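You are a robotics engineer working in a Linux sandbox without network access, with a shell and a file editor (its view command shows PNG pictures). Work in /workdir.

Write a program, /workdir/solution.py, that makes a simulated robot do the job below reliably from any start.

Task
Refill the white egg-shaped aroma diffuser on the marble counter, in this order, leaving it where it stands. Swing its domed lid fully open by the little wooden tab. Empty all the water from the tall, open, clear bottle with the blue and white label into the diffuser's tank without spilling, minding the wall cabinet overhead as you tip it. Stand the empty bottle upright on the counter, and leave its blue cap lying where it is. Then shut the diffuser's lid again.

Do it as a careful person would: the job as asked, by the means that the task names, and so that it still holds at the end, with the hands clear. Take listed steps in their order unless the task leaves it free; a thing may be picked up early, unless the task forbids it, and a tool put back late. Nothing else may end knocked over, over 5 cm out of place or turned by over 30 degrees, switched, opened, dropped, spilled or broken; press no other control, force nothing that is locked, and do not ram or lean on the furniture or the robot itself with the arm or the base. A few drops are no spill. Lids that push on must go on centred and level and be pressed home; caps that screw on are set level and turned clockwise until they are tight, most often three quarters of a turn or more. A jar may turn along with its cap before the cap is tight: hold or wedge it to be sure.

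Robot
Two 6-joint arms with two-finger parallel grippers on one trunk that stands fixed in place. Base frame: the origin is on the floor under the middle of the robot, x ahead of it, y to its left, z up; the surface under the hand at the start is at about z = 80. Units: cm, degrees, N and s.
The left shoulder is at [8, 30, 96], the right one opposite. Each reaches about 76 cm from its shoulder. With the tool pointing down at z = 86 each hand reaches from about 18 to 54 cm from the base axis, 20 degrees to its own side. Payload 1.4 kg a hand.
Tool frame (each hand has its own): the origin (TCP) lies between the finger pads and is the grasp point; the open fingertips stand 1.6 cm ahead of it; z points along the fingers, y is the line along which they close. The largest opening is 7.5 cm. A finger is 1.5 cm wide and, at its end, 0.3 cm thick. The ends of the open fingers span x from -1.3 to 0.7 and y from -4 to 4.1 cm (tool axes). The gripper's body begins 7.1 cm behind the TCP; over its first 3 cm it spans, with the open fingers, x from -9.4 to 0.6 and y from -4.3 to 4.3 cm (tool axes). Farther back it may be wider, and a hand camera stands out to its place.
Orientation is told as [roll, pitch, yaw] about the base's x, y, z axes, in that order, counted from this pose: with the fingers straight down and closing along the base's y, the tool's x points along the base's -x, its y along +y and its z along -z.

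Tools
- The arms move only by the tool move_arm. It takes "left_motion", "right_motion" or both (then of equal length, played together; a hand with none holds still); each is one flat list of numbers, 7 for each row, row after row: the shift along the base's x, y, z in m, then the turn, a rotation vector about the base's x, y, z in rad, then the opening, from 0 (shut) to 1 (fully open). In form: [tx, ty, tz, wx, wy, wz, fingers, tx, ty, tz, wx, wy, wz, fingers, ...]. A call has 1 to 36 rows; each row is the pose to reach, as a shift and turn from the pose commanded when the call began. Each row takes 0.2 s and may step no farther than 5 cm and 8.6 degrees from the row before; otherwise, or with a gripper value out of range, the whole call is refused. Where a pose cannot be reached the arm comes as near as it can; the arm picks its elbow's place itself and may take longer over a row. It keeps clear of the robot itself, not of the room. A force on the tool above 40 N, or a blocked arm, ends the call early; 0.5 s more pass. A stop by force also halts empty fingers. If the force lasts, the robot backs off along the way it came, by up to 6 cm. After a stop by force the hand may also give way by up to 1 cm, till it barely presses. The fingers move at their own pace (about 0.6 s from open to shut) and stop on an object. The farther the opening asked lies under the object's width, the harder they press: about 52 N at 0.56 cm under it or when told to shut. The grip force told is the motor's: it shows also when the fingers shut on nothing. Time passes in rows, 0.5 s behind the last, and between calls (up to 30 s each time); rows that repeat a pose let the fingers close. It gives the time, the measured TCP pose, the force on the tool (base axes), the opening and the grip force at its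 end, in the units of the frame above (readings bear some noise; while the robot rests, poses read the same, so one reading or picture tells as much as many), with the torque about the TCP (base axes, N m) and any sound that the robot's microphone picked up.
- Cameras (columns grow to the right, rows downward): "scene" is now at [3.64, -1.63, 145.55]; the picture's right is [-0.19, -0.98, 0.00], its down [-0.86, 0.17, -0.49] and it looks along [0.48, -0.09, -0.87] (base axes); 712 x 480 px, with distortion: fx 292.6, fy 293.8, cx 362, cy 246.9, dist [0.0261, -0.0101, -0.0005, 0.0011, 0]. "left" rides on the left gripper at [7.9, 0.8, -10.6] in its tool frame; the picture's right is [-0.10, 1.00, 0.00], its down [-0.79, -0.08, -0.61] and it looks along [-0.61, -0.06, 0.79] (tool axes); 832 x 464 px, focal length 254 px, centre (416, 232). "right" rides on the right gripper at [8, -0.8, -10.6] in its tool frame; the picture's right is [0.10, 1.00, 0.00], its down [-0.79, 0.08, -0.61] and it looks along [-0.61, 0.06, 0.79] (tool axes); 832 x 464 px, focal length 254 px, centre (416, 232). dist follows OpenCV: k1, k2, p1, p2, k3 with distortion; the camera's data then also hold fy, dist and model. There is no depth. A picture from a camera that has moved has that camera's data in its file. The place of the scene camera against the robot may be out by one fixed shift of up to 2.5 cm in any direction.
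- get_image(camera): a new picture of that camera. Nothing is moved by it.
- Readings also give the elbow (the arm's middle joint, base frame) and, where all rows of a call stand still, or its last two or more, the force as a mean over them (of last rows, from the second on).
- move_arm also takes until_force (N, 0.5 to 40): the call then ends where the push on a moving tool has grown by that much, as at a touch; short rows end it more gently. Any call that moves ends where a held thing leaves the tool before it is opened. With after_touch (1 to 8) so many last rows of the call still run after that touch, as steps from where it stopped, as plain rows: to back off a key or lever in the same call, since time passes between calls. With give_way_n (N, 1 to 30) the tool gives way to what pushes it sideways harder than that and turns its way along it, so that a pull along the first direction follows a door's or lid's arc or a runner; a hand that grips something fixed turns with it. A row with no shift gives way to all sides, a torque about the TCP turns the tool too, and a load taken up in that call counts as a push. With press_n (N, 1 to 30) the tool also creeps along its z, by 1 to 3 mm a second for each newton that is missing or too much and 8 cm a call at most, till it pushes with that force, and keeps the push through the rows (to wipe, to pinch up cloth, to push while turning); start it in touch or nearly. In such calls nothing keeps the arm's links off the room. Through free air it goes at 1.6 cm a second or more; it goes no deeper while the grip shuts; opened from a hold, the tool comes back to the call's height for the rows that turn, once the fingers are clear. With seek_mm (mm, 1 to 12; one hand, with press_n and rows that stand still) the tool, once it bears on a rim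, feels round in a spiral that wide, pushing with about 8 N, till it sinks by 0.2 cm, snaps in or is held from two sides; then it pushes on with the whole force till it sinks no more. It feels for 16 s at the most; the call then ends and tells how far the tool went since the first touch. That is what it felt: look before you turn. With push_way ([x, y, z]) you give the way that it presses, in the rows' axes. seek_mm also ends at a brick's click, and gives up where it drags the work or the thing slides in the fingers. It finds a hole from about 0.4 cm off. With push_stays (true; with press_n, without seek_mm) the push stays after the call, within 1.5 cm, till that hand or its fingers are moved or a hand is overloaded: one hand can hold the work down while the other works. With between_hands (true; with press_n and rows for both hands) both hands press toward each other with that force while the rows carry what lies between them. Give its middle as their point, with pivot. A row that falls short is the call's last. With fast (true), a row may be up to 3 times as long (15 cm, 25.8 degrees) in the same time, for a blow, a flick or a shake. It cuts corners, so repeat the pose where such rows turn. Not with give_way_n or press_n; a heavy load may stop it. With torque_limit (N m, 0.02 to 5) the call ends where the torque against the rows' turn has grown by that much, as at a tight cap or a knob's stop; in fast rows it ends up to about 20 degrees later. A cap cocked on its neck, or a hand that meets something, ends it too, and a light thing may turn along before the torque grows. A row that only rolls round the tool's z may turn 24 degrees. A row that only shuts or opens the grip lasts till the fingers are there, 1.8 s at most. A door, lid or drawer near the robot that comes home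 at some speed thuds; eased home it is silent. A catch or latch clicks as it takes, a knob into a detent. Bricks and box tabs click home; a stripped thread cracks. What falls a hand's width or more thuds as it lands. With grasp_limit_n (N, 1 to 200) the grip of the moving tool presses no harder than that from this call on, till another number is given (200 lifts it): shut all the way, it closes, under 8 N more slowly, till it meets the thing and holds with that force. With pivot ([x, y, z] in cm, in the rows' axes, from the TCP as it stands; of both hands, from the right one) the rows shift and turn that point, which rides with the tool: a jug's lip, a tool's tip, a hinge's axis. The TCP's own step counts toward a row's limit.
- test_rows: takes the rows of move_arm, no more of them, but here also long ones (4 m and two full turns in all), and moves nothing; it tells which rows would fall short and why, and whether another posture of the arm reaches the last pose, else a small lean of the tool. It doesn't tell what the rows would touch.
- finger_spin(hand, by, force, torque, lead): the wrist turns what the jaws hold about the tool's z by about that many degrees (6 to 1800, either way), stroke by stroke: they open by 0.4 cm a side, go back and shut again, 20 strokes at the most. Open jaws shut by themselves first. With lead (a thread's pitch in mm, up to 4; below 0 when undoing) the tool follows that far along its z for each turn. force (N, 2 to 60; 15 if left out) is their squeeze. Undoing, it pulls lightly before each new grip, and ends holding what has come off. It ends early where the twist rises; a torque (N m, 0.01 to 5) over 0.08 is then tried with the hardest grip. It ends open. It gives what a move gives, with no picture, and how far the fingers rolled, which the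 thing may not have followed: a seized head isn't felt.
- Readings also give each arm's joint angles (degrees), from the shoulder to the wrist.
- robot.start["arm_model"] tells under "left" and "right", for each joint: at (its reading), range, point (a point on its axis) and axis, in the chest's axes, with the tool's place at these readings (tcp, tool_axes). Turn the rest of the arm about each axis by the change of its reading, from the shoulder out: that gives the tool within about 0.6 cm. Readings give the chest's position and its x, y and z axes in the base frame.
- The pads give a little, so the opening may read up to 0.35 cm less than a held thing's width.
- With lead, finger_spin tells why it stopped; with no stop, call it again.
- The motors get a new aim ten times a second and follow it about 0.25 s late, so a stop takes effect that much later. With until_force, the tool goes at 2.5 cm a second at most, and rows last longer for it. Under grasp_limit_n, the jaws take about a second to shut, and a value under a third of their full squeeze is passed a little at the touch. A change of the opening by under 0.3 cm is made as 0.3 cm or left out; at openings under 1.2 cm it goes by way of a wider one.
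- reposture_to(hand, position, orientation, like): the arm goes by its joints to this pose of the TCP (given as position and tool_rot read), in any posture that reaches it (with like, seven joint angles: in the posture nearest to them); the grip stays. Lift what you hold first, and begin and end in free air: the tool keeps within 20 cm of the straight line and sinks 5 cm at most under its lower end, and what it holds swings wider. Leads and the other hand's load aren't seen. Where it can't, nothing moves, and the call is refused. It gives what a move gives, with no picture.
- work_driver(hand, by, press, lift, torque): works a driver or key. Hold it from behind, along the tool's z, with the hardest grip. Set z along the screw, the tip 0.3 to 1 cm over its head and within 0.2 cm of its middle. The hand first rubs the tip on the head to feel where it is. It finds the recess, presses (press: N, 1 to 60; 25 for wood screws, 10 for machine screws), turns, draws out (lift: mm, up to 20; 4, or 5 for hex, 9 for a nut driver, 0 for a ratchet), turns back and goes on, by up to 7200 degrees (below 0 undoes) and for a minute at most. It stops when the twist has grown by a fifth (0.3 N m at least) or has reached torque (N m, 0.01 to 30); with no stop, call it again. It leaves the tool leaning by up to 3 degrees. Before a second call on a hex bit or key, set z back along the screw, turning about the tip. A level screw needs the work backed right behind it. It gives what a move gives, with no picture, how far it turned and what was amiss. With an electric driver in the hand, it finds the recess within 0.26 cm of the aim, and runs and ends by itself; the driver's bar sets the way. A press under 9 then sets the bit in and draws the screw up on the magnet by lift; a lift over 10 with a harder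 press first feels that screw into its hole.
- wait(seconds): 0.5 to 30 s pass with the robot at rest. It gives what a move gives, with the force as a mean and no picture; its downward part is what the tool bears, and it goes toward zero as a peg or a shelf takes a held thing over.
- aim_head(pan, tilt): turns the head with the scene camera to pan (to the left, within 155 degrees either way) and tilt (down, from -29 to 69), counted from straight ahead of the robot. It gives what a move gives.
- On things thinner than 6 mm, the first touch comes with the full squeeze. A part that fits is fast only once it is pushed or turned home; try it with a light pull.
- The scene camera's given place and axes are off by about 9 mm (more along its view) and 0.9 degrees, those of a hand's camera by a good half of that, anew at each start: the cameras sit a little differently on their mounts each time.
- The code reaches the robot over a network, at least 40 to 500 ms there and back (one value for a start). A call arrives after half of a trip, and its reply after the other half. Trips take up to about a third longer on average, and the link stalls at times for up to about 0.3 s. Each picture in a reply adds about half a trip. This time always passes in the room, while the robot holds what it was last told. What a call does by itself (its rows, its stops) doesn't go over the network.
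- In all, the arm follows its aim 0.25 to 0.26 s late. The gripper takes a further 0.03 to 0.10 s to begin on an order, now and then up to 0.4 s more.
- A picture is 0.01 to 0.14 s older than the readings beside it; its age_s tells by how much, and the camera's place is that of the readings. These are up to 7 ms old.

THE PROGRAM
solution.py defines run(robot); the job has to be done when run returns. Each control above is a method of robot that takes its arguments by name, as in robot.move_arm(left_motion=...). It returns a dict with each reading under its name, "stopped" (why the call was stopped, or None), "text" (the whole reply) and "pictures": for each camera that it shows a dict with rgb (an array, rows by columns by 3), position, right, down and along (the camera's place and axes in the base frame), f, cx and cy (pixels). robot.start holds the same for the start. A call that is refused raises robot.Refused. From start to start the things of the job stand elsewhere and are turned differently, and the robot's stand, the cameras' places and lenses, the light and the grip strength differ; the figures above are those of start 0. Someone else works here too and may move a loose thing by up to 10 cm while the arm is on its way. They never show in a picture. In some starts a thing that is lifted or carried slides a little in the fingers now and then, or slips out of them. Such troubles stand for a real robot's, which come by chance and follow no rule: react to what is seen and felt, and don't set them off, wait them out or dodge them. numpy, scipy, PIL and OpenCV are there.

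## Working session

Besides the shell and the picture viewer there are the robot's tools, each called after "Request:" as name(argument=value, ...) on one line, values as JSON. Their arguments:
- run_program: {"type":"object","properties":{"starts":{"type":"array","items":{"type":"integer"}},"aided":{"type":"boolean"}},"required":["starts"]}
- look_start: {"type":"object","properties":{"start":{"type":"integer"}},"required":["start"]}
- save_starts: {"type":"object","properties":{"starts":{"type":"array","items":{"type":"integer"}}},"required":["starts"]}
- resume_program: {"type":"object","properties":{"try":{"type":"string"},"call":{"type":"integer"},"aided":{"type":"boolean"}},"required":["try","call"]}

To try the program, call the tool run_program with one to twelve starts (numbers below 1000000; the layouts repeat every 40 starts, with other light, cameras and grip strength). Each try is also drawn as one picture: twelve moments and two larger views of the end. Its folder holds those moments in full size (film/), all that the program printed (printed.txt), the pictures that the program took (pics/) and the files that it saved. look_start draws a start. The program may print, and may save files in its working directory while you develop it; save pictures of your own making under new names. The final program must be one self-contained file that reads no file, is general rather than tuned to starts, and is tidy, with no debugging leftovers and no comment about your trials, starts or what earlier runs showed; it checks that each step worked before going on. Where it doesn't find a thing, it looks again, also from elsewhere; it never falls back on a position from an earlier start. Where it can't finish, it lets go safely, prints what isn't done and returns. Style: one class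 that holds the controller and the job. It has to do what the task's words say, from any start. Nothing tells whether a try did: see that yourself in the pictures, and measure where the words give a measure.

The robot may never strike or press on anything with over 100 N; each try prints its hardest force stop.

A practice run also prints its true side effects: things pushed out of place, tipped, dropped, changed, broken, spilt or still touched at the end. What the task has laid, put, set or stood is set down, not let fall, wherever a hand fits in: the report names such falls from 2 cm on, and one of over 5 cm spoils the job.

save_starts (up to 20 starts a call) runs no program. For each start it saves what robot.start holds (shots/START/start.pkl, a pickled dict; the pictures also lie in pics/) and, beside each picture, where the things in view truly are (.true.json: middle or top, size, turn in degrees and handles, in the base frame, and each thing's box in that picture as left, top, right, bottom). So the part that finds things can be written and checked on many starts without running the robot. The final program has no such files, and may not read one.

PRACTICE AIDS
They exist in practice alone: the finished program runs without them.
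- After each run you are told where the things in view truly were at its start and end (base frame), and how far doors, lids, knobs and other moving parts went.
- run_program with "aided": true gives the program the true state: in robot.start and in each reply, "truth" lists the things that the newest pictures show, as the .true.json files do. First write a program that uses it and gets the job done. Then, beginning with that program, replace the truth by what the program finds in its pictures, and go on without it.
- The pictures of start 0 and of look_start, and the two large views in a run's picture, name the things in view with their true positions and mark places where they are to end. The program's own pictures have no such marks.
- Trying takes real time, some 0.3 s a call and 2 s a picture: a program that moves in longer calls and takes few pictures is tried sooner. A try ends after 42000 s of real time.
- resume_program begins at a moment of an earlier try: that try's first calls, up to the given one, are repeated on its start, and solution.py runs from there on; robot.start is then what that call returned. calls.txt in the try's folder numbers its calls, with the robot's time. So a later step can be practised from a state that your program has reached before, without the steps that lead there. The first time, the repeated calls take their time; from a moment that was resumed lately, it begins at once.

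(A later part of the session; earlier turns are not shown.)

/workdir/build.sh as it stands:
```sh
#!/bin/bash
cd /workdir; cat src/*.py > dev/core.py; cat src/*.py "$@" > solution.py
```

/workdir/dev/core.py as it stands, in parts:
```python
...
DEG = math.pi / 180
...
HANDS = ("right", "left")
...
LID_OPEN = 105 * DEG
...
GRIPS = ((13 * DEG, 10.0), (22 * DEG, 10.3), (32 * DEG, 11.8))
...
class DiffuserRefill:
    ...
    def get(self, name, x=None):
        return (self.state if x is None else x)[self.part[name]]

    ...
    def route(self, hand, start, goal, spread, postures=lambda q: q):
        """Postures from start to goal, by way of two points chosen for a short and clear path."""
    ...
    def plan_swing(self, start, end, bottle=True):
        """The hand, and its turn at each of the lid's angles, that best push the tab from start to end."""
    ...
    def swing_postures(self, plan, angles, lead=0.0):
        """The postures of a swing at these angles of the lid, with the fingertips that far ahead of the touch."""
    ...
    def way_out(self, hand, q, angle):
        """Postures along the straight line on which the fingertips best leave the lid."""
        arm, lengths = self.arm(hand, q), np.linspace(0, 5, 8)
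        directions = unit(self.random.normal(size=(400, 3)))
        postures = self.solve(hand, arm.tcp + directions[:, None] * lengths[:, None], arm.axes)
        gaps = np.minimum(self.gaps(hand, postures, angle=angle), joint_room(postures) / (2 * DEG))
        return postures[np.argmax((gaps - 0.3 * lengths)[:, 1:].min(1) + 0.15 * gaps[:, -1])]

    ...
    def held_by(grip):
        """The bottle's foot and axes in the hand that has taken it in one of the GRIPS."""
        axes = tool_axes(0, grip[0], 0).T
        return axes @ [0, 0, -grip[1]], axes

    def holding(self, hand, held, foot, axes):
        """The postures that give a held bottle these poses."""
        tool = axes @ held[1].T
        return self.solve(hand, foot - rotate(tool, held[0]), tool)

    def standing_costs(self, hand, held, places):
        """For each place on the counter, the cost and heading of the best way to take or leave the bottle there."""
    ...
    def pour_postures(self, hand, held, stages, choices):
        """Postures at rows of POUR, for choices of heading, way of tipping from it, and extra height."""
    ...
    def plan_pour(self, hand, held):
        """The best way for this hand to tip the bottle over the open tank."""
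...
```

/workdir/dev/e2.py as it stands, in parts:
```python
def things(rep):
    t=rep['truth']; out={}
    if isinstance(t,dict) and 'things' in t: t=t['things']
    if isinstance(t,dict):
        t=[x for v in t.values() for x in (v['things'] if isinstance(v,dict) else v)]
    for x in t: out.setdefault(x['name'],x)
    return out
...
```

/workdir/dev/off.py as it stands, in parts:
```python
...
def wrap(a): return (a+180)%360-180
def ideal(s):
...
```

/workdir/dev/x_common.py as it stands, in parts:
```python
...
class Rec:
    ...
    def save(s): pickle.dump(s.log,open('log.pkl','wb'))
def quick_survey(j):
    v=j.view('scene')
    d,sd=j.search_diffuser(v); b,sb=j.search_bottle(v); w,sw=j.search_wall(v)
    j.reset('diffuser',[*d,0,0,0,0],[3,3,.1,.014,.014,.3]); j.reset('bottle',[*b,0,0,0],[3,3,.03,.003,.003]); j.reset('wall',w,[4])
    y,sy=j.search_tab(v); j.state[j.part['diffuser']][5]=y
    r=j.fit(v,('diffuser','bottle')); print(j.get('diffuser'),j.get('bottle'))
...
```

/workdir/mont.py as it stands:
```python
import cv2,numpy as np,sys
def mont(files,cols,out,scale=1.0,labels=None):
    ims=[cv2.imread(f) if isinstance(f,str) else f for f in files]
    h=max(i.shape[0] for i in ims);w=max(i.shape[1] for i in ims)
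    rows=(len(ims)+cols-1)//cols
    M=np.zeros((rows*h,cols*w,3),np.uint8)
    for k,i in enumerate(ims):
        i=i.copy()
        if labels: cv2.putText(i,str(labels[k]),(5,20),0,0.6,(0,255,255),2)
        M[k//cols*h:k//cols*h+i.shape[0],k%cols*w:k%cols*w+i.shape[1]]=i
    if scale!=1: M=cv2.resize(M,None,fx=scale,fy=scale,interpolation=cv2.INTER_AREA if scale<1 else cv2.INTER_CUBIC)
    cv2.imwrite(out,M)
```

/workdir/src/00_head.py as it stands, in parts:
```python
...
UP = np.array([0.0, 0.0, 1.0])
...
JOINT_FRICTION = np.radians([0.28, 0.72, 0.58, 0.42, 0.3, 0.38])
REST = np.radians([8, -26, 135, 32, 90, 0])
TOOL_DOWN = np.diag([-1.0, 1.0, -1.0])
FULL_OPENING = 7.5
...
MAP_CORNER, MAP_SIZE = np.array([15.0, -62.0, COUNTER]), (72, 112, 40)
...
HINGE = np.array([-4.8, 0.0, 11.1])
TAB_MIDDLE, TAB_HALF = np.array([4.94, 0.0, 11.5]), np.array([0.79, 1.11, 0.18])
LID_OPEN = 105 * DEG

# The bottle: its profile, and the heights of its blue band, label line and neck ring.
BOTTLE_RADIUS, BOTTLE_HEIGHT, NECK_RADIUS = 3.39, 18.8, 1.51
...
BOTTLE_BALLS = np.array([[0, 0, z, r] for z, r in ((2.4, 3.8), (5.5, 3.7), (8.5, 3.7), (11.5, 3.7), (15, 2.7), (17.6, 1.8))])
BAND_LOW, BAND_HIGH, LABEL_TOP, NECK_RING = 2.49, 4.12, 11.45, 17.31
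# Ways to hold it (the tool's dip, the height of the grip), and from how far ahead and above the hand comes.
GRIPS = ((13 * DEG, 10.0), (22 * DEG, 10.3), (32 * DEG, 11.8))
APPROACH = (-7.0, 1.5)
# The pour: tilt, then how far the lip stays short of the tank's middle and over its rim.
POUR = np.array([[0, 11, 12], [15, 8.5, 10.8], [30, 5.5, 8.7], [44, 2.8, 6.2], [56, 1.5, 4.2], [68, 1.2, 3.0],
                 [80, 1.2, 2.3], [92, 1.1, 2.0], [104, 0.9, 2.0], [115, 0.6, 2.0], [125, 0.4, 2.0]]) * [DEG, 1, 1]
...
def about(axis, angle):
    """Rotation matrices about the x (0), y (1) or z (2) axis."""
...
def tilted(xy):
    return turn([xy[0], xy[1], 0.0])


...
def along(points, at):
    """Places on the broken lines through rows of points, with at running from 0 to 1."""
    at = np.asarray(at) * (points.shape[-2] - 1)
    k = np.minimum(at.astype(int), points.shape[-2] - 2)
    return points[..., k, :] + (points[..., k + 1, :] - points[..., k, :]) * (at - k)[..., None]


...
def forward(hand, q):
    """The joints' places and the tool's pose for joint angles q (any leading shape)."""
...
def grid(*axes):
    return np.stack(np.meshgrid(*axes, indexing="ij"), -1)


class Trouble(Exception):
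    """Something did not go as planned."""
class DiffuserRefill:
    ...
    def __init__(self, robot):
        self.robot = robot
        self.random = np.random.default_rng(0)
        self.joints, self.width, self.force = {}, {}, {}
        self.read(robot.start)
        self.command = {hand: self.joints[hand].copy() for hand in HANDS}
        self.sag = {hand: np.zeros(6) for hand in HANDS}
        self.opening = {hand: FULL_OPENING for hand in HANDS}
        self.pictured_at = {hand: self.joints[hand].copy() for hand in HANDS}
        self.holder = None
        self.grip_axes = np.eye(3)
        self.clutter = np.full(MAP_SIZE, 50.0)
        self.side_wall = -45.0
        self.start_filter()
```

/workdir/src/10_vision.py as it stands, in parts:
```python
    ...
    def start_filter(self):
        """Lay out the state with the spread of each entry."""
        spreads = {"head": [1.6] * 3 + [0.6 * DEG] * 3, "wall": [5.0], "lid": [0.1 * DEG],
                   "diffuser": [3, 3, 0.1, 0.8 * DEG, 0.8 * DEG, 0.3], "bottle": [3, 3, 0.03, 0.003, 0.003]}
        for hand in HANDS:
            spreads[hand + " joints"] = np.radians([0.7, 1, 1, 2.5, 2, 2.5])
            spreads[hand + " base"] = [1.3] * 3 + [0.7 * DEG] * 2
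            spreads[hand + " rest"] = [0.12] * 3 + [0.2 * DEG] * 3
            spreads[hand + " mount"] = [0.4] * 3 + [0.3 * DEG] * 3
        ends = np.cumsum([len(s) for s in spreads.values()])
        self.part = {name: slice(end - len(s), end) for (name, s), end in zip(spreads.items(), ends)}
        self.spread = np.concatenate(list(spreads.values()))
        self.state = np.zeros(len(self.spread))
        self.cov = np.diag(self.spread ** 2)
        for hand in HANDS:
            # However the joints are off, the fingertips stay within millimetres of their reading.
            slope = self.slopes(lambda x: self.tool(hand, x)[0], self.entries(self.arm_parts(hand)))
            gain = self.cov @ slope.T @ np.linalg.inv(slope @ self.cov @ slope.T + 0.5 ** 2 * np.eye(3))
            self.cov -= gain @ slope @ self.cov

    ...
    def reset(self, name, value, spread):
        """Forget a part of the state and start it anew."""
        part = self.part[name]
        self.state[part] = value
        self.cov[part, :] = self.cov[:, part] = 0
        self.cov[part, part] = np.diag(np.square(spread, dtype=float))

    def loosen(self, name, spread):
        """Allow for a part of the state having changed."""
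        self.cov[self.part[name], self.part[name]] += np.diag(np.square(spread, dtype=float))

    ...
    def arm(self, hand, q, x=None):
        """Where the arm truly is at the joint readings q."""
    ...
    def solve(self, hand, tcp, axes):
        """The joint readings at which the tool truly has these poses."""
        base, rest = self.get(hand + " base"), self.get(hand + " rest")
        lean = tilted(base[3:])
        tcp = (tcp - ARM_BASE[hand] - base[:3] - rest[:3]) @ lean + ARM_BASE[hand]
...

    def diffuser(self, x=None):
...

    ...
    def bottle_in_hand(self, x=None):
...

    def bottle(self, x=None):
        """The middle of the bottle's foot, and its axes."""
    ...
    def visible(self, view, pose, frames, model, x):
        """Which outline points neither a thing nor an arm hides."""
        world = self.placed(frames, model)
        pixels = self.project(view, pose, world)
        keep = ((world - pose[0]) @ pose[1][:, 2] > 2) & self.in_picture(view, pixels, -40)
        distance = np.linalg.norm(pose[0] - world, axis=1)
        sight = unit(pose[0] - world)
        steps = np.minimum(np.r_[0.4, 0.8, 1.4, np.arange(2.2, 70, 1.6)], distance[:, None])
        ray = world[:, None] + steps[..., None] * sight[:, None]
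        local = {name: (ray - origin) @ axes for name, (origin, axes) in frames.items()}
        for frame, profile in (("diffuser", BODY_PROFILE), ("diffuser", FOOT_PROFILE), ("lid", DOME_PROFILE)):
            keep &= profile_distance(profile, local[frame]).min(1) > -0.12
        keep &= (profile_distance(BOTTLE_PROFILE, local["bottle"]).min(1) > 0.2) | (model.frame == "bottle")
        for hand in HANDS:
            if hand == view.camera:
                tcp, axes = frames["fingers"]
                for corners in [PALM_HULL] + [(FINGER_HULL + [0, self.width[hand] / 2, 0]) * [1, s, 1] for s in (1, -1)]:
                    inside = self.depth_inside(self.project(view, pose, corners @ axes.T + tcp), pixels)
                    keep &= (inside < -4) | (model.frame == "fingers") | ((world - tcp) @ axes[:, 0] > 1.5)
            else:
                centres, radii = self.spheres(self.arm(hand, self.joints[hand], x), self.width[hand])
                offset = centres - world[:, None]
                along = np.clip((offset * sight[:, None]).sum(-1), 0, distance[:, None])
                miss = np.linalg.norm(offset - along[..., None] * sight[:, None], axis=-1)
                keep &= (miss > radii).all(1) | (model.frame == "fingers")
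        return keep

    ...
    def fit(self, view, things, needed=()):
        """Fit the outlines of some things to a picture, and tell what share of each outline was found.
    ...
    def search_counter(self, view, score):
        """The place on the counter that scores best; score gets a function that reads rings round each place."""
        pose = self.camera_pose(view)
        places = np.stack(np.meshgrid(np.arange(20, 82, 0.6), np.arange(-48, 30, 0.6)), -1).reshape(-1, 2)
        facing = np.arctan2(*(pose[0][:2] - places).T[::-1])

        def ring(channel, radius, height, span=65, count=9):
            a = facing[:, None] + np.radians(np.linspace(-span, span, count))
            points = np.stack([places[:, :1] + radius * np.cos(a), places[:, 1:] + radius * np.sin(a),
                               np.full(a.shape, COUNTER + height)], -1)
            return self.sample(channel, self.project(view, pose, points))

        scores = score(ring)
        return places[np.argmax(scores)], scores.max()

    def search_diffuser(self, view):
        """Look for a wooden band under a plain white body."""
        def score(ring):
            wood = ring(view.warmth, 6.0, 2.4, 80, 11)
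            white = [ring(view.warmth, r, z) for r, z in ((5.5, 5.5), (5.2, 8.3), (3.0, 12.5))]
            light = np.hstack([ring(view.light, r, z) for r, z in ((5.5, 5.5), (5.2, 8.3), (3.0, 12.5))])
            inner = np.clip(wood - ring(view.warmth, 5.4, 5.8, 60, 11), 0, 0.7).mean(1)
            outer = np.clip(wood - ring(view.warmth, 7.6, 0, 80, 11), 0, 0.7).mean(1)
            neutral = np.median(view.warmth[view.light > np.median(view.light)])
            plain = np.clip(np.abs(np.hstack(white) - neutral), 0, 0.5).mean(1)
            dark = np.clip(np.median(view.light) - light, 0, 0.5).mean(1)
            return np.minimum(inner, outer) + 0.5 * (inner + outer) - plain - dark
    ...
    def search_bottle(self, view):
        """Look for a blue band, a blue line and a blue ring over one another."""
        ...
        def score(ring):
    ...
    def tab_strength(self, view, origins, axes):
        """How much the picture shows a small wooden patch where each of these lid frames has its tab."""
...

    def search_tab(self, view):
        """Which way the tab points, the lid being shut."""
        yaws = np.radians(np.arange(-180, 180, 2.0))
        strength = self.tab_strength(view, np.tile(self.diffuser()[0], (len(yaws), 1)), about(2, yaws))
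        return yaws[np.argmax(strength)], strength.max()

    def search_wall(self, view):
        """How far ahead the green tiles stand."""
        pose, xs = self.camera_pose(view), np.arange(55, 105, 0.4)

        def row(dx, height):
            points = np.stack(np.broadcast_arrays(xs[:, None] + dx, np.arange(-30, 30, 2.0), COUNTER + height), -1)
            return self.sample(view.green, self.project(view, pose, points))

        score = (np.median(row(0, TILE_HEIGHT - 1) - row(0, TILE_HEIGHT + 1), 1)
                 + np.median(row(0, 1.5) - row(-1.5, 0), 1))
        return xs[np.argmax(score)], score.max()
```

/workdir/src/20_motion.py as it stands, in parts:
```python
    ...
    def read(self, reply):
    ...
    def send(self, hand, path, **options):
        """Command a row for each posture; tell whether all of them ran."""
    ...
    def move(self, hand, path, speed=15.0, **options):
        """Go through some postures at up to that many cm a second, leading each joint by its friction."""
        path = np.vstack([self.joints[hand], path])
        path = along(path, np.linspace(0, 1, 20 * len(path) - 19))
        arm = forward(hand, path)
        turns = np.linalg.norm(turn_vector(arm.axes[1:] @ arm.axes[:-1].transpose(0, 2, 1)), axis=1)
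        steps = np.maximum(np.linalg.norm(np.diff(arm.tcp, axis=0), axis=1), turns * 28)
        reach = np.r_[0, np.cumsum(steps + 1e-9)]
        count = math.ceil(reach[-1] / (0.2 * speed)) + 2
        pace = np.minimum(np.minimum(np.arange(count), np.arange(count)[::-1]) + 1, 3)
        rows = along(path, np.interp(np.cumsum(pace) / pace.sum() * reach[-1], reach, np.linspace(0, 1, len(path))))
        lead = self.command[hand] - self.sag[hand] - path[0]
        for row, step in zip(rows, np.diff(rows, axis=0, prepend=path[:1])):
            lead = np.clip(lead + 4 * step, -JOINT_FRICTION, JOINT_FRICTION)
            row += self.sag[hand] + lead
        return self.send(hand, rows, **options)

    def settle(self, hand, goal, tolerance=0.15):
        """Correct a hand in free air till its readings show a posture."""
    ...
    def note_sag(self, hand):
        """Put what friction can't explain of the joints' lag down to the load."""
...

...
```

```bash
cd /workdir && cat > dev/p2.py <<'E'
from off import *
for s in map(int,sys.argv[1:]):
    j,T=ideal(s); t0=time.time(); out='%2d D%s tab %4d B%s '%(s,j.get('diffuser')[:2].round(),wrap(j.get('diffuser')[5]/DEG),j.get('bottle')[:2].round())
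    j.state[j.part['lid']]=LID_OPEN
    for h in HANDS:
        out+='| '+h[0]
        for g in GRIPS:
            held=j.held_by(g)
            c,hd=j.standing_costs(h,held,j.get('bottle')[None,:2]); p=j.plan_pour(h,held)
            out+=' %5.1f/%5.1f'%(min(c[0],999),min(p.cost,999))
    print(out,'%.0fs'%(time.time()-t0),flush=True)
E
python3 dev/p2.py $(seq 0 19) > /tmp/a.txt & python3 dev/p2.py $(seq 20 39) > /tmp/b.txt; wait; cat /tmp/a.txt /tmp/b.txt
```

```text
 0 D[ 54. -24.] tab -127 B[56. -8.] | r   0.2/  1.7   0.3/  2.1   0.2/  3.4| l   0.1/739.4   0.1/826.0   0.0/852.2 1s
 1 D[ 69. -16.] tab   66 B[ 47. -14.] | r   0.1/  3.6   0.0/ 95.6   0.0/188.3| l   6.5/861.6 999.0/909.1   4.4/999.0 1s
 2 D[ 56. -16.] tab  113 B[ 32. -11.] | r   0.7/  1.8   0.3/  2.4   0.0/  3.0| l   0.3/  2.0   0.7/  2.8   6.0/  3.1 1s
 3 D[ 49. -13.] tab -149 B[36.  1.] | r   0.6/  1.7   0.0/  1.9   0.0/  2.4| l 999.0/279.7   0.2/370.2   0.1/370.3 1s
 4 D[67. -9.] tab  118 B[ 40. -12.] | r   0.5/  2.0   0.2/  2.7   0.0/  3.3| l   7.0/ 94.4 999.0/185.3 999.0/842.6 1s
 5 D[ 69. -11.] tab  -68 B[ 53. -15.] | r   0.1/  3.1   0.0/ 95.4   0.0/460.8| l   0.0/643.3   0.0/845.5   0.0/975.1 1s
 6 D[ 61. -10.] tab   77 B[44. -4.] | r   0.2/  2.6   0.1/  2.7   0.0/  3.5| l   0.1/  2.0   0.1/ 93.6   0.0/186.1 1s
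 7 D[ 68. -10.] tab  -96 B[48.  0.] | r   0.0/ 94.6   0.0/371.2   0.0/735.6| l   0.3/ 95.1   0.2/188.1   0.1/941.5 1s
 8 D[60. -7.] tab -172 B[ 41. -15.] | r   0.4/  1.7   0.1/  2.0   0.0/  2.6| l   1.7/  1.7   3.9/  2.2   7.4/  3.0 1s
 9 D[ 58. -16.] tab -158 B[ 42. -26.] | r   0.5/  1.7   0.2/  1.9   0.0/  2.4| l 999.0/190.1 999.0/186.5 999.0/  4.6 1s
10 D[ 71. -10.] tab  -76 B[40. -5.] | r   0.5/  3.0   0.0/ 97.1   0.0/459.2| l   0.5/739.2   0.1/867.5   0.0/999.0 1s
11 D[ 66. -14.] tab   36 B[36. -1.] | r   0.5/187.3   0.0/277.0   0.0/278.6| l 999.0/459.7   0.1/733.3   0.1/960.0 1s
12 D[ 58. -24.] tab  -23 B[ 43. -19.] | r   0.6/187.7   0.1/187.4   0.0/279.8| l 999.0/735.1 999.0/832.2 999.0/969.1 1s
13 D[ 73. -20.] tab  146 B[ 44. -17.] | r   0.3/  1.7   0.1/  3.3   0.0/  3.8| l 999.0/999.0 999.0/999.0 999.0/999.0 1s
14 D[ 57. -15.] tab  174 B[33. -5.] | r   0.8/  1.7   0.3/  1.9   0.0/  2.4| l   6.8/  2.3   0.0/ 94.9   0.0/ 94.9 1s
15 D[ 69. -20.] tab   98 B[35. -7.] | r 999.0/  2.0   0.3/  2.6   0.0/  3.4| l   0.3/930.2   0.0/999.0   0.0/999.0 1s
16 D[ 67. -14.] tab  -80 B[ 36. -19.] | r   0.6/ 94.5   0.4/187.8   0.0/643.9| l 999.0/280.0 999.0/850.3 999.0/982.6 1s
17 D[57. -8.] tab  -81 B[42. -8.] | r   0.3/  1.9   0.0/  2.9   0.0/186.4| l   0.0/  3.8   0.0/  3.6   0.0/ 95.0 1s
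18 D[72. -6.] tab  -88 B[ 36. -11.] | r   2.2/  2.6   0.2/ 95.5   0.0/733.3| l   1.9/ 95.7   4.3/847.0 999.0/977.0 0s
19 D[56. -7.] tab   12 B[41. -8.] | r   0.4/  3.8   0.1/  5.6   0.0/369.5| l   0.0/  3.0   0.1/  4.4   0.1/277.7 1s
20 D[67. -8.] tab -102 B[52. -8.] | r   0.1/  1.7   0.0/  2.0   0.0/ 94.4| l   0.2/  3.2   0.2/  3.7   0.1/194.3 1s
21 D[64. -8.] tab -128 B[41. -8.] | r   0.3/  1.7   0.0/  2.2   0.0/  3.1| l   0.0/  2.2   0.0/  2.8   0.0/  3.2 1s
22 D[ 65. -13.] tab  165 B[ 38. -12.] | r   0.6/  1.7   0.2/  2.0   0.0/  2.9| l   7.7/ 94.1 999.0/ 94.4 999.0/580.8 1s
23 D[ 56. -10.] tab  -90 B[40. -6.] | r   0.3/  1.7   0.1/  2.2   0.0/ 94.8| l   0.2/ 95.2   0.0/  4.3   0.0/  4.5 1s
24 D[ 64. -11.] tab  -40 B[ 43. -18.] | r   0.4/278.6   0.2/460.4   0.0/552.0| l 999.0/734.5 999.0/736.1 999.0/923.2 1s
25 D[ 62. -15.] tab  -59 B[ 44. -14.] | r   0.3/  4.4   0.1/277.8   0.0/370.7| l   1.5/551.7   5.5/733.4   0.8/926.7 1s
26 D[ 48. -16.] tab -170 B[46. -4.] | r   0.1/  1.7   0.0/  1.9   0.0/  2.4| l   0.1/461.2   0.1/466.3   0.1/736.2 1s
27 D[ 59. -18.] tab   11 B[ 30. -10.] | r   1.5/  3.4   0.4/  4.7   0.0/369.0| l   0.1/  3.2   0.0/  4.5   0.1/743.8 1s
28 D[67. -8.] tab   73 B[ 35. -15.] | r   0.6/  3.0   0.4/  3.9   0.0/189.4| l   5.0/ 95.8 999.0/460.0 999.0/831.2 1s
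29 D[67. -7.] tab  -82 B[ 43. -16.] | r   0.3/  3.4   0.1/279.7   0.0/642.8| l   0.7/  4.1   1.5/  4.7   5.5/830.0 1s
30 D[ 54. -20.] tab -110 B[39. -8.] | r   0.6/  1.7   0.1/  2.0   0.0/  3.1| l   0.2/555.8   0.3/646.8   0.4/466.1 1s
31 D[61. -9.] tab -172 B[ 37. -12.] | r   0.5/  1.7   0.2/  1.9   0.0/  2.6| l   5.5/  1.8 999.0/  2.8   2.9/  3.1 1s
32 D[ 60. -16.] tab -180 B[34. -8.] | r 999.0/  1.7   0.3/  1.9   0.0/  2.4| l   0.0/ 94.0   0.0/ 94.3   0.0/ 95.4 1s
33 D[ 63. -10.] tab   13 B[ 40. -14.] | r   0.4/369.4   0.2/369.3   0.0/369.5| l   3.6/460.2 999.0/552.9   8.2/736.7 1s
34 D[64. -9.] tab  158 B[ 46. -13.] | r   0.2/  1.7   0.0/  2.0   0.0/  3.2| l   0.8/  2.0   0.7/  2.9   0.3/  3.3 1s
35 D[ 68. -11.] tab  134 B[ 36. -14.] | r   0.6/  1.7   0.3/  2.1   0.0/  3.3| l   7.8/ 94.6 999.0/188.6 999.0/952.0 1s
36 D[ 67. -10.] tab  -98 B[ 39. -11.] | r   0.6/  1.7   0.2/  2.5   0.0/ 95.1| l   3.6/  3.0 999.0/ 94.5 999.0/489.7 1s
37 D[ 63. -11.] tab -169 B[37. -9.] | r   0.4/  1.7   0.2/  1.9   0.0/  3.3| l   0.7/  2.1   1.3/  2.9   5.4/ 95.8 1s
38 D[ 59. -13.] tab   55 B[ 36. -12.] | r   0.5/  2.5   0.3/  2.7   0.0/ 95.3| l 999.0/  2.2 999.0/  3.7   4.8/276.8 1s
39 D[55. -9.] tab  -76 B[43.  4.] | r   0.1/  2.0   0.0/  2.8   0.0/ 95.5| l   0.3/ 95.3   0.1/  4.0   0.1/ 96.6 1s
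```

```bash
cd /workdir && python3 - <<'E'
import re
p='src/00_head.py'; s=open(p).read()
s=s.replace("REST = np.radians([8, -26, 135, 32, 90, 0])","REST = np.radians([-4, -36, 119, 62, 90, 0])")
s=s.replace("LID_OPEN = 105 * DEG\n","LID_OPEN = 105 * DEG\nDIFFUSER_SPREAD = [2.5, 2.5, 0.15, 1.3 * DEG, 1.3 * DEG, 0.25]\n")
s=s.replace("BAND_LOW, BAND_HIGH, LABEL_TOP, NECK_RING = 2.49, 4.12, 11.45, 17.31\n","BAND_LOW, BAND_HIGH, LABEL_TOP, NECK_RING = 2.49, 4.12, 11.45, 17.31\nBOTTLE_SPREAD = [2.5, 2.5, 0.03, 0.003, 0.003]\n")
s=s.replace("APPROACH = (-7.0, 1.5)\n","APPROACH = (-7.0, 1.5)\nSQUEEZE = 20\n")
s=s.replace("        self.holder = None\n","        self.holder = None\n        self.emptied = False\n")
open(p,'w').write(s)
p='src/10_vision.py'; s=open(p).read()
s=s.replace('''"diffuser": [3, 3, 0.1, 0.8 * DEG, 0.8 * DEG, 0.3], "bottle": [3, 3, 0.03, 0.003, 0.003]}''','''"diffuser": DIFFUSER_SPREAD, "bottle": BOTTLE_SPREAD}''')
s=s.replace("((5.5, 5.5), (5.2, 8.3), (3.0, 12.5))","((5.5, 5.5), (5.2, 8.3), (4.8, 10.2))")
s=s.replace("keep &= (miss > radii).all(1)","keep &= (miss > np.maximum(radii, 0.8)).all(1)")
a=s.index("    def search_tab(self, view):"); b=s.index("    def search_wall(self, view):")
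s=s[:a]+'''    def search_lid(self, view, yaws, angles):
        """Of some headings of the diffuser and angles of its lid, the pair that puts the tab where the picture has it."""
        pairs = grid(yaws, angles).reshape(-1, 2)
        upright = tilted(self.get("diffuser")[3:5]) @ about(2, pairs[:, 0])
        swung = upright @ about(1, -pairs[:, 1])
        strength = self.tab_strength(view, self.diffuser()[0] + upright @ HINGE - swung @ HINGE, swung)
        return pairs[np.argmax(strength)]

'''+s[b:]
s=s.replace("        return places[np.argmax(scores)], scores.max()\n","        return places[np.argmax(scores)]\n").replace("        scores = score(ring)\n        return places[np.argmax(scores)]\n","        return places[np.argmax(score(ring))]\n")
s=s.replace("        return xs[np.argmax(score)], score.max()\n","        return xs[np.argmax(score)]\n")
s+='''
    def search(self, view, name):
        """Search a picture for the diffuser or the bottle, and believe the find only if the outlines fit."""
        kept = self.state.copy(), self.cov.copy()
        if name == "bottle":
            self.reset("bottle", [*self.search_bottle(view), 0, 0, 0], BOTTLE_SPREAD)
        else:
            self.reset("diffuser", [*self.search_diffuser(view), 0, 0, 0, 0], DIFFUSER_SPREAD)
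            self.get("diffuser")[5] = self.search_lid(view, np.radians(np.arange(-180, 180, 2)), self.get("lid"))[0]
        if self.fit(view, (name,), (name,)).ok:
            return True
        self.state, self.cov = kept
        return False
'''
open(p,'w').write(s)
p='src/20_motion.py'; s=open(p).read()
s=s.replace("        return self.send(hand, rows, **options)\n","        return self.send(hand, np.vstack([(self.command[hand] + rows[0]) / 2, rows]), **options)\n")
open(p,'w').write(s)
E
cat > src/40_job.py <<'E'

    # ------------------------------------------------------------------ getting about

    def follow(self, hand, path, speed=15.0):
        if not self.move(hand, path, speed):
            raise Trouble(f"the {hand} arm was stopped on its way")

    def go(self, hand, goal):
        """Take an empty hand to a posture."""
        if np.abs(goal - self.joints[hand]).max() > 2 * DEG:
            self.follow(hand, self.route(hand, self.joints[hand], goal, np.full(6, 14 * DEG)))

    def carry(self, foot, heading):
        """Take the bottle, upright, to a place."""
        hand, held, (start, axes) = self.holder, self.bottle_in_hand(), self.bottle()
        path = self.route(hand, np.r_[start, math.atan2(axes[1, 0], axes[0, 0])], np.r_[foot, heading], [5, 5, 4, 0.25],
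                          lambda p: self.holding(hand, held, p[..., :3], about(2, p[..., 3])))
        self.follow(hand, path, 8.0)

    def survey(self):
        """Find the wall, draw the hands back and find the things."""
        view = self.view("scene", self.robot.start["pictures"]["scene"])
        self.reset("wall", self.search_wall(view), [3])
        for name in ("bottle", "diffuser"):
            self.search(view, name)
        for hand in HANDS:
            tcp, axes = self.tool(hand)
            self.follow(hand, self.solve(hand, tcp + np.linspace(0, 9, 5)[:, None] * UP, axes))
            self.go(hand, REST)
            self.grip(hand, 0)
        self.read(self.robot.aim_head(pan=-12, tilt=50))
        view = self.view("scene")
        for name in ("bottle", "diffuser"):
            if not self.search(view, name):
                raise Trouble(f"the {name} is not to be seen")
        self.reset("wall", self.search_wall(view), [1])
        self.fit(view, ("diffuser", "bottle", "wall"))
        for hand in HANDS:
            self.fit(self.view(hand), ("diffuser", "bottle", "wall"), ("diffuser",))

    def check(self, camera, *needed):
        """Refine what is known from a new picture, in which some things have to be where they are expected."""
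        if not self.fit(self.view(camera), ("diffuser", "bottle"), needed).ok:
            raise Trouble(f"the {needed[0]} is not where it was")

    # ------------------------------------------------------------------ the lid

    def swing_lid(self, end):
        """Push the lid by its tab, with shut fingertips, till it is fully open or shut."""
        start = self.get("lid")[0]
        plan = self.plan_swing(start, end)
        hand = plan.hand
        if plan.cost > 50:
            raise Trouble("the tab is out of reach")
        self.grip(hand, 0)
        way_in = self.way_out(hand, self.swing_postures(plan, [start], -0.4)[0], start)[::-1]
        self.go(hand, way_in[0])
        self.check(hand, "diffuser")
        for first, last in ((0, 4), (3, 8)):
            start = self.get("lid")[0]
            way_in += self.swing_postures(plan, [start], -0.4)[0] - way_in[-1]
            self.follow(hand, way_in[first:last], 4.0)
            self.settle(hand, way_in[last - 1])
            self.check(hand)
        angles = np.linspace(start, end + plan.way * 3 * DEG, 25)
        path = self.swing_postures(plan, angles)
        for k in range(0, 24, 4):
            self.follow(hand, path[k + 1:k + 5], 4.0)
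            self.note_sag(hand)
            self.note("swing", hand, angles[k + 4] / DEG, path[k + 4])
        self.reset("lid", end, [3 * DEG])
        self.follow(hand, self.way_out(hand, self.swing_postures(plan, [end], -0.4)[0], end), 4.0)
        self.check(hand)
        self.note("swung", hand)
        self.go(hand, REST)
        self.check("scene")
        self.note("rest", hand)

    # ------------------------------------------------------------------ the bottle

    def take_bottle(self):
        options = []
        for hand in HANDS:
            for grip in GRIPS:
                held = self.held_by(grip)
                costs, headings = self.standing_costs(hand, held, self.bottle()[0][None, :2])
                options.append((costs[0] + self.plan_pour(hand, held).cost, hand, held, headings[0]))
        cost, hand, held, heading = min(options, key=lambda option: option[0])
        if cost > 50:
            raise Trouble("there is no way to pour")
        axes = about(2, heading)

        def posture(share):
            return self.holding(hand, held, self.bottle()[0] + share * APPROACH[0] * axes[:, 0] + share ** 2 * APPROACH[1] * UP, axes)

        self.grip(hand, FULL_OPENING)
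        self.go(hand, posture(1))
        for share in (1, 0.5, 0):
            self.follow(hand, posture(share), 4.0)
            self.settle(hand, posture(share))
            self.check(hand, "bottle")
            self.note("approach", hand, share, posture(share))
        self.grip(hand, 0, grasp_limit_n=SQUEEZE)
        self.send(hand, np.tile(self.command[hand], (4, 1)))
        tcp, tool = self.tool(hand)
        self.home = self.bottle()[0], heading
        self.holder, self.grip_axes = hand, tool.T @ axes
        self.reset("bottle", [*((self.home[0] - tcp) @ tool), 0, 0], [0.3, 0.3, 0.3, 2 * DEG, 2 * DEG])
        self.check(hand, "bottle")
        self.note("gripped", hand)
        up = self.holding(hand, self.bottle_in_hand(), self.home[0] + np.linspace(0, 5, 4)[:, None] * UP, axes)
        self.follow(hand, up, 4.0)
        self.settle(hand, up[-1])
        self.check_hold()
        self.note("lifted", hand, 0, up[-1])

    def check_hold(self):
        self.loosen("bottle", [0.3, 0.05, 0.2, 2 * DEG, 2 * DEG])
        self.check(self.holder, "bottle")

    def pour(self):
        hand = self.holder
        plan = self.plan_pour(hand, self.bottle_in_hand())

        def postures(at):
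            return self.pour_postures(hand, self.bottle_in_hand(), along(POUR, at), along(plan.choices, at))

        arm, (foot, axes) = self.arm(hand, postures([0])[0]), self.bottle_in_hand()
        self.carry(arm.tcp + arm.axes @ foot, plan.choices[0, 0])
        stops = np.linspace(0, 1, len(POUR))
        for first, last in zip(stops[:-1], stops[1:]):
            self.check_hold()
            path = postures(np.linspace(first, last, 5)[1:])
            self.follow(hand, path, 6.0 if last < 0.35 else 3.0)
            self.settle(hand, path[-1], 0.4)
            self.note("pour", hand, along(POUR, [last])[0, 0] / DEG, path[-1])
        self.read(self.robot.wait(seconds=3))
        self.note("poured", hand)
        self.emptied = True
        self.follow(hand, postures(np.linspace(1, 0, 41)), 9.0)

    def stand_bottle(self):
        hand = self.holder
        foot, heading = self.home
        axes = about(2, heading)
        self.check_hold()
        self.carry(foot + 5 * UP, heading)
        for height in (1.5, -0.2):
            self.check_hold()
            down = self.holding(hand, self.bottle_in_hand(), foot + height * UP, axes)
            self.follow(hand, down, 3.0)
            if height > 0:
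                self.settle(hand, down)
            self.note("down", hand, height, down)
        held, place = self.bottle_in_hand(), self.bottle()[0]
        self.grip(hand, FULL_OPENING)
        self.holder = None
        self.reset("bottle", [*place[:2], 0, 0, 0], np.multiply(BOTTLE_SPREAD, [0.2, 0.2, 1, 1, 1]))
        share = np.linspace(0, 1, 5)[1:, None]
        self.follow(hand, self.holding(hand, held, place + share * APPROACH[0] * axes[:, 0] + share ** 2 * APPROACH[1] * UP, axes), 4.0)
        self.check(hand, "bottle")
        self.note("stood", hand)
        self.go(hand, REST)

    def refill(self):
        self.survey()
        self.note("survey", "right")
        self.swing_lid(LID_OPEN)
        self.take_bottle()
        self.pour()
        self.stand_bottle()
        self.swing_lid(0.0)
E
cat > dev/x3.py <<'E'
class Dev(DiffuserRefill):
    def survey(j):
        T=j.robot.T; m=np.array(T['distilled water bottle cap']['centre'][:2])-[33,-20]; j.side_wall=-54+m[1]
        P=grid(*[np.arange(n) for n in MAP_SIZE])+MAP_CORNER-[m[0],m[1],80]; occ=np.zeros(MAP_SIZE,bool)
        for x,y,r,h in ((50,-46.5,3.6,21.5),(70,-33.5,2.8,22.5),(66,-45.5,4.6,17),(33,-20,2,2),(58.5,41.5,11,10)): occ|=(np.hypot(P[...,0]-x,P[...,1]-y)<=r)&(P[...,2]<=h)
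        occ|=(np.abs(P[...,0]-47)<=15)&(np.abs(P[...,1]-6.5)<=6)&(P[...,2]<=1); occ|=(np.abs(P[...,0]-47)<=14)&(np.abs(P[...,1]-6.5)<=2.5)&(P[...,2]<=8)
        j.clutter=distance_transform_edt(~occ)-0.3
        super().survey()
    def note(j,tag,h,val=0,goal=None):
        rb=j.robot
        if tag in('swing','pour','poured','down'): rb.get_image(camera='scene')
        T=rb.T; D=T['aroma diffuser']; B=T['distilled water bottle']; f,A=j.bottle()
        lag='' if goal is None else 'miss %s'%(forward(h,j.joints[h]).tcp-forward(h,goal).tcp).round(1)
        if tag in('swing','swung','rest','survey'): print(tag,h[0],'%.0f'%val,'lid %.0f est %.0f'%(T['aroma diffuser lid']['now'],j.get('lid')[0]/DEG),D['centre'],D['tilt'],'est',j.diffuser()[0][:2].round(1),lag)
        else: print(tag,h[0],'%.1f'%val,'B',B['centre'],B['tilt'],'est',(f+9.4*A[:,2]).round(1),'%.0f'%(math.acos(A[2,2])/DEG),'w',j.width[h],lag,{k:v for k,v in B.items() if k not in('name','centre','size','yaw','tilt','foot_top_z','box')} or '')
def run(robot):
    rb=Rec(robot); j=Dev(rb)
    try: j.refill()
    finally: rb.save()
E
python3 - <<'E'
p='/workdir/dev/x_common.py'; s=open(p).read()
s=s[:s.index('def quick_survey')]
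open(p,'w').write(s)
E
./build.sh dev/x_common.py dev/x3.py && python3 -c "import solution"
```

```text
(no output)
```

Request:
run_program(starts=[30], aided=true)

```text
start 30: the program crashed; ended at 175 s after 103 calls; force stops 0; side effects: none; picture: runs/010_start30/film.png
truly, at the start (base frame, cm): aroma diffuser lid middle [53.9, -19.9, 92.0], turned to -0.0 degrees (shut 0.0, open 105.0); distilled water bottle middle [39.2, -8.2, 89.4], turned 82.0 degrees; aroma diffuser middle [53.9, -19.8, 85.5], turned -20.0 degrees; distilled water bottle cap middle [33.0, -20.0, 80.8], turned 90.0 degrees; aroma diffuser key middle [51.7, -25.8, 82.0], slid to -0.0 (shut 0.0, open 0.3); body lotion bottle middle [50.0, -46.5, 88.7], turned -100.0 degrees; hair dryer middle [58.5, 41.5, 83.4], turned -99.0 degrees; straightener arm middle [45.2, 6.5, 85.1], turned to 9.0 degrees (shut 0.0, open 9.0); pegs drawer middle [47.0, -31.5, 63.9], slid to 0.0 (shut 0.0, open 39.0); heat mat middle [47.0, 6.5, 80.2], turned -90.0 degrees; hair straightener middle [47.3, 6.5, 82.1], turned -90.0 degrees; face cloths drawer middle [47.0, 18.5, 63.9], slid to 0.0 (shut 0.0, open 39.0); make-up brush middle [66.0, -42.7, 88.4], turned 85.0 degrees; make-up brush middle [64.8, -46.7, 87.4], turned -169.0 degrees; straightener key middle [58.0, 6.5, 84.1], slid to -0.0 (shut 0.0, open 0.3); hair dryer cord middle [68.2, 37.1, 82.2]
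truly, at the end (base frame, cm): aroma diffuser lid middle [56.6, -12.8, 95.6], turned to 105.0 degrees (shut 0.0, open 105.0); distilled water bottle middle [39.6, -8.0, 89.4], turned 82.0 degrees; aroma diffuser middle [54.4, -19.3, 85.5], turned -19.0 degrees; dressing counter top [34.0, 68.5, 80.0], turned -90.0 degrees; straightener arm middle [45.2, 6.5, 85.1], turned to 9.0 degrees (shut 0.0, open 9.0); hair dryer middle [58.5, 41.5, 83.4], turned -99.0 degrees; hair straightener middle [47.3, 6.5, 82.1], turned -90.0 degrees; straightener key middle [58.0, 6.5, 84.1], slid to -0.0 (shut 0.0, open 0.3); heat mat middle [47.0, 6.5, 80.2], turned -90.0 degrees; hair towel middle [35.2, 63.3, 80.3], its own corners [[27.3, 73.6, 80.3], [26.7, 53.9, 80.3], [42.5, 53.2, 80.3], [43.2, 72.8, 80.3]], 100% lying open; aroma diffuser plug middle [77.6, 3.5, 102.2], turned -90.0 degrees; hair straightener plug middle [77.6, 9.5, 102.2], turned -90.0 degrees; aroma diffuser cord middle [67.3, -0.7, 86.1]; skin care cabinet left door middle [55.2, 0.9, 160.9], turned to 0.0 degrees (shut 0.0, open 92.0); distilled water bottle cap middle [33.0, -20.0, 80.8], turned 90.0 degrees
truly, parts that move: aroma diffuser lid turns from 0 (shut) to 105 (open) degrees: -0 at the start, -0 to 105 on the way, 105 at the end; aroma diffuser key slides from 0 (shut) to 3 (open) mm: -0 at the start, -0 to -0 on the way, -0 at the end; straightener arm turns from 0 (shut) to 9 (open) degrees: 9 at the start, 9 to 9 on the way, 9 at the end; pegs drawer slides from 0 (shut) to 390 (open) mm: 0 at the start, 0 to 0 on the way, 0 at the end; face cloths drawer slides from 0 (shut) to 390 (open) mm: 0 at the start, 0 to 0 on the way, 0 at the end; straightener key slides from 0 (shut) to 3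 (open) mm: -0 at the start, -0 to -0 on the way, -0 at the end; body lotion bottle pump slides from 0 (shut) to 14 (open) mm: -0 at the start, -0 to -0 on the way, -0 at the end; hair dryer switch turns from 0 (shut) to 50 (open) degrees: -0 at the start, -0 to -0 on the way, -0 at the end
, -19.3, 85.5] 1 est [ 54.5 -19.7] miss [ 0.1 -0.1  0.2]
swung r 0 lid 105 est 103 [54.4, -19.3, 85.5] 0 est [ 54.4 -19.7] 
rest r 0 lid 105 est 103 [54.4, -19.3, 85.5] 0 est [ 54.5 -19.7] 
approach r 1.0 B [39.2, -8.2, 89.4] 0 est [39.9 -8.1 89.4] 0 w 7.51 miss [-0.   0.2  0.3] 
approach r 0.5 B [39.2, -8.2, 89.4] 0 est [39.9 -8.1 89.4] 0 w 7.51 miss [0.1 0.1 0.1] 
approach r 0.0 B [39.2, -8.2, 89.4] 0 est [39.9 -8.1 89.4] 0 w 7.51 miss [ 0.1  0.1 -0.1] 
gripped r 0.0 B [39.2, -8.1, 89.4] 0 est [39.9 -8.1 89.4] 1 w 6.44  
lifted r 0.0 B [39.1, -8.2, 94.4] 0 est [39.8 -8.2 94.4] 0 w 6.44 miss [-0.  -0.1 -0.1] 
pour r 15.0 B [53.9, -31.8, 93.9] 15 est [ 54.5 -31.7  93.8] 15 w 6.44 miss [-0.1  0.  -0.3] 
pour r 30.0 B [53.8, -30.8, 94.3] 29 est [ 54.4 -30.7  94.1] 29 w 6.44 miss [-0.2  0.1 -0.3] 
pour r 44.0 B [53.9, -29.5, 95.3] 43 est [ 54.4 -29.6  95.1] 44 w 6.44 miss [-0.2  0.2 -0.3] 
pour r 56.0 B [53.9, -29.1, 97.6] 54 est [ 54.5 -29.2  97.4] 55 w 6.44 miss [-0.2  0.3 -0.1] 
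pour r 68.0 B [54.3, -29.5, 95.7] 67 est [ 54.7 -29.7  95.5] 68 w 6.44 miss [ 0.   0.2 -0.2] 
pour r 80.0 B [54.6, -29.9, 97.1] 78 est [ 55.  -30.1  96.9] 80 w 6.44 miss [0.4 0.2 0. ] 
pour r 92.0 B [54.3, -29.7, 96.6] 90 est [ 54.7 -29.9  96.5] 92 w 6.44 miss [ 0.   0.1 -0.3] 
pour r 104.0 B [54.2, -28.8, 98.6] 102 est [ 54.6 -29.4  98.6] 104 w 6.44 miss [-0.  -0.1 -0.1] 
pour r 115.0 B [54.2, -27.9, 100.3] 113 est [ 54.6 -28.3 100.2] 115 w 6.41 miss [-0.1 -0.1 -0.1] 
pour r 125.0 B [54.3, -26.7, 101.5] 124 est [ 54.6 -27.  101.5] 125 w 6.38 miss [-0.   0.  -0.2] 
poured r 0.0 B [54.3, -26.7, 101.5] 124 est [ 54.6 -27.  101.5] 125 w 6.38  
down r 1.5 B [39.4, -8.1, 90.9] 1 est [40.  -8.2 90.9] 0 w 6.38 miss [ 0.1 -0.1  0. ] 
down r -0.2 B [39.6, -8.0, 89.4] 0 est [40.  -8.1 89.4] 1 w 6.41 miss [0.2 0.  0.2] 
Traceback (most recent call last):
  File "solution.py", line 1167, in run
    try: j.refill()
         ~~~~~~~~^^
  File "solution.py", line 1131, in refill
    self.stand_bottle()
    ~~~~~~~~~~~~~~~~~^^
  File "solution.py", line 1121, in stand_bottle
    self.check(hand, "bottle")
    ~~~~~~~~~~^^^^^^^^^^^^^^^^
  File "solution.py", line 1004, in check
    raise Trouble(f"the {needed[0]} is not where it was")
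<run_path>.Trouble: the bottle is not where it was
```

```bash
cd /workdir && head -12 runs/010_start30/printed.txt; ls runs/010_start30/pics | tr '\n' ' '
```

```text
survey r 0 lid -0 est 0 [53.9, -19.8, 85.5] 0 est [ 54.7 -20.2] 
swing r 18 lid 15 est -0 [54.5, -19.4, 85.5] 0 est [ 54.5 -19.7] miss [-0.1 -0.1 -0.6]
swing r 36 lid 37 est -0 [54.5, -19.4, 85.5] 0 est [ 54.5 -19.7] miss [0.  0.  0.1]
swing r 54 lid 54 est -0 [54.5, -19.4, 85.5] 0 est [ 54.5 -19.7] miss [-0.   0.   0.2]
swing r 72 lid 72 est -0 [54.5, -19.4, 85.5] 0 est [ 54.5 -19.7] miss [ 0.1 -0.1  0.3]
swing r 90 lid 89 est -0 [54.5, -19.4, 85.5] 0 est [ 54.5 -19.7] miss [ 0.1 -0.   0. ]
swing r 108 lid 105 est -0 [54.4, -19.3, 85.5] 1 est [ 54.5 -19.7] miss [ 0.1 -0.1  0.2]
swung r 0 lid 105 est 103 [54.4, -19.3, 85.5] 0 est [ 54.4 -19.7] 
rest r 0 lid 105 est 103 [54.4, -19.3, 85.5] 0 est [ 54.5 -19.7] 
approach r 1.0 B [39.2, -8.2, 89.4] 0 est [39.9 -8.1 89.4] 0 w 7.51 miss [-0.   0.2  0.3] 
approach r 0.5 B [39.2, -8.2, 89.4] 0 est [39.9 -8.1 89.4] 0 w 7.51 miss [0.1 0.1 0.1] 
approach r 0.0 B [39.2, -8.2, 89.4] 0 est [39.9 -8.1 89.4] 0 w 7.51 miss [ 0.1  0.1 -0.1] 
000_left.json 000_left.png 000_right.json 000_right.png 000_scene.json 000_scene.png 010_scene.json 010_scene.png 011_right.json 011_right.png 012_left.json 012_left.png 016_right.json 016_right.png 018_right.json 018_right.png 021_right.json 021_right.png 023_scene.json 023_scene.png 025_scene.json 025_scene.png 027_scene.json 027_scene.png 029_scene.json 029_scene.png 031_scene.json 031_scene.png 033_scene.json 033_scene.png 035_right.json 035_right.png 038_scene.json 038_scene.png 045_right.json 045_right.png 050_right.json 050_right.png 053_right.json 053_right.png 056_right.json 056_right.png 060_right.json 060_right.png 063_right.json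 063_right.png 065_scene.json 065_scene.png 066_right.json 066_right.png 068_scene.json 068_scene.png 069_right.json 069_right.png 071_scene.json 071_scene.png 072_right.json 072_right.png 074_scene.json 074_scene.png 075_right.json 075_right.png 079_scene.json 079_scene.png 080_right.json 080_right.png 082_scene.json 082_scene.png 083_right.json 083_right.png 085_scene.json 085_scene.png 086_right.json 086_right.png 089_scene.json 089_scene.png 090_right.json 090_right.png 095_scene.json 095_scene.png 096_right.json 096_right.png 098_scene.json 098_scene.png 100_scene.json 100_scene.png 104_right.json 104_right.png 106_right.json 106_right.png 110_scene.json 110_scene.png 111_right.json 111_right.png 113_scene.json 113_scene.png 118_right.json 118_right.png 
```

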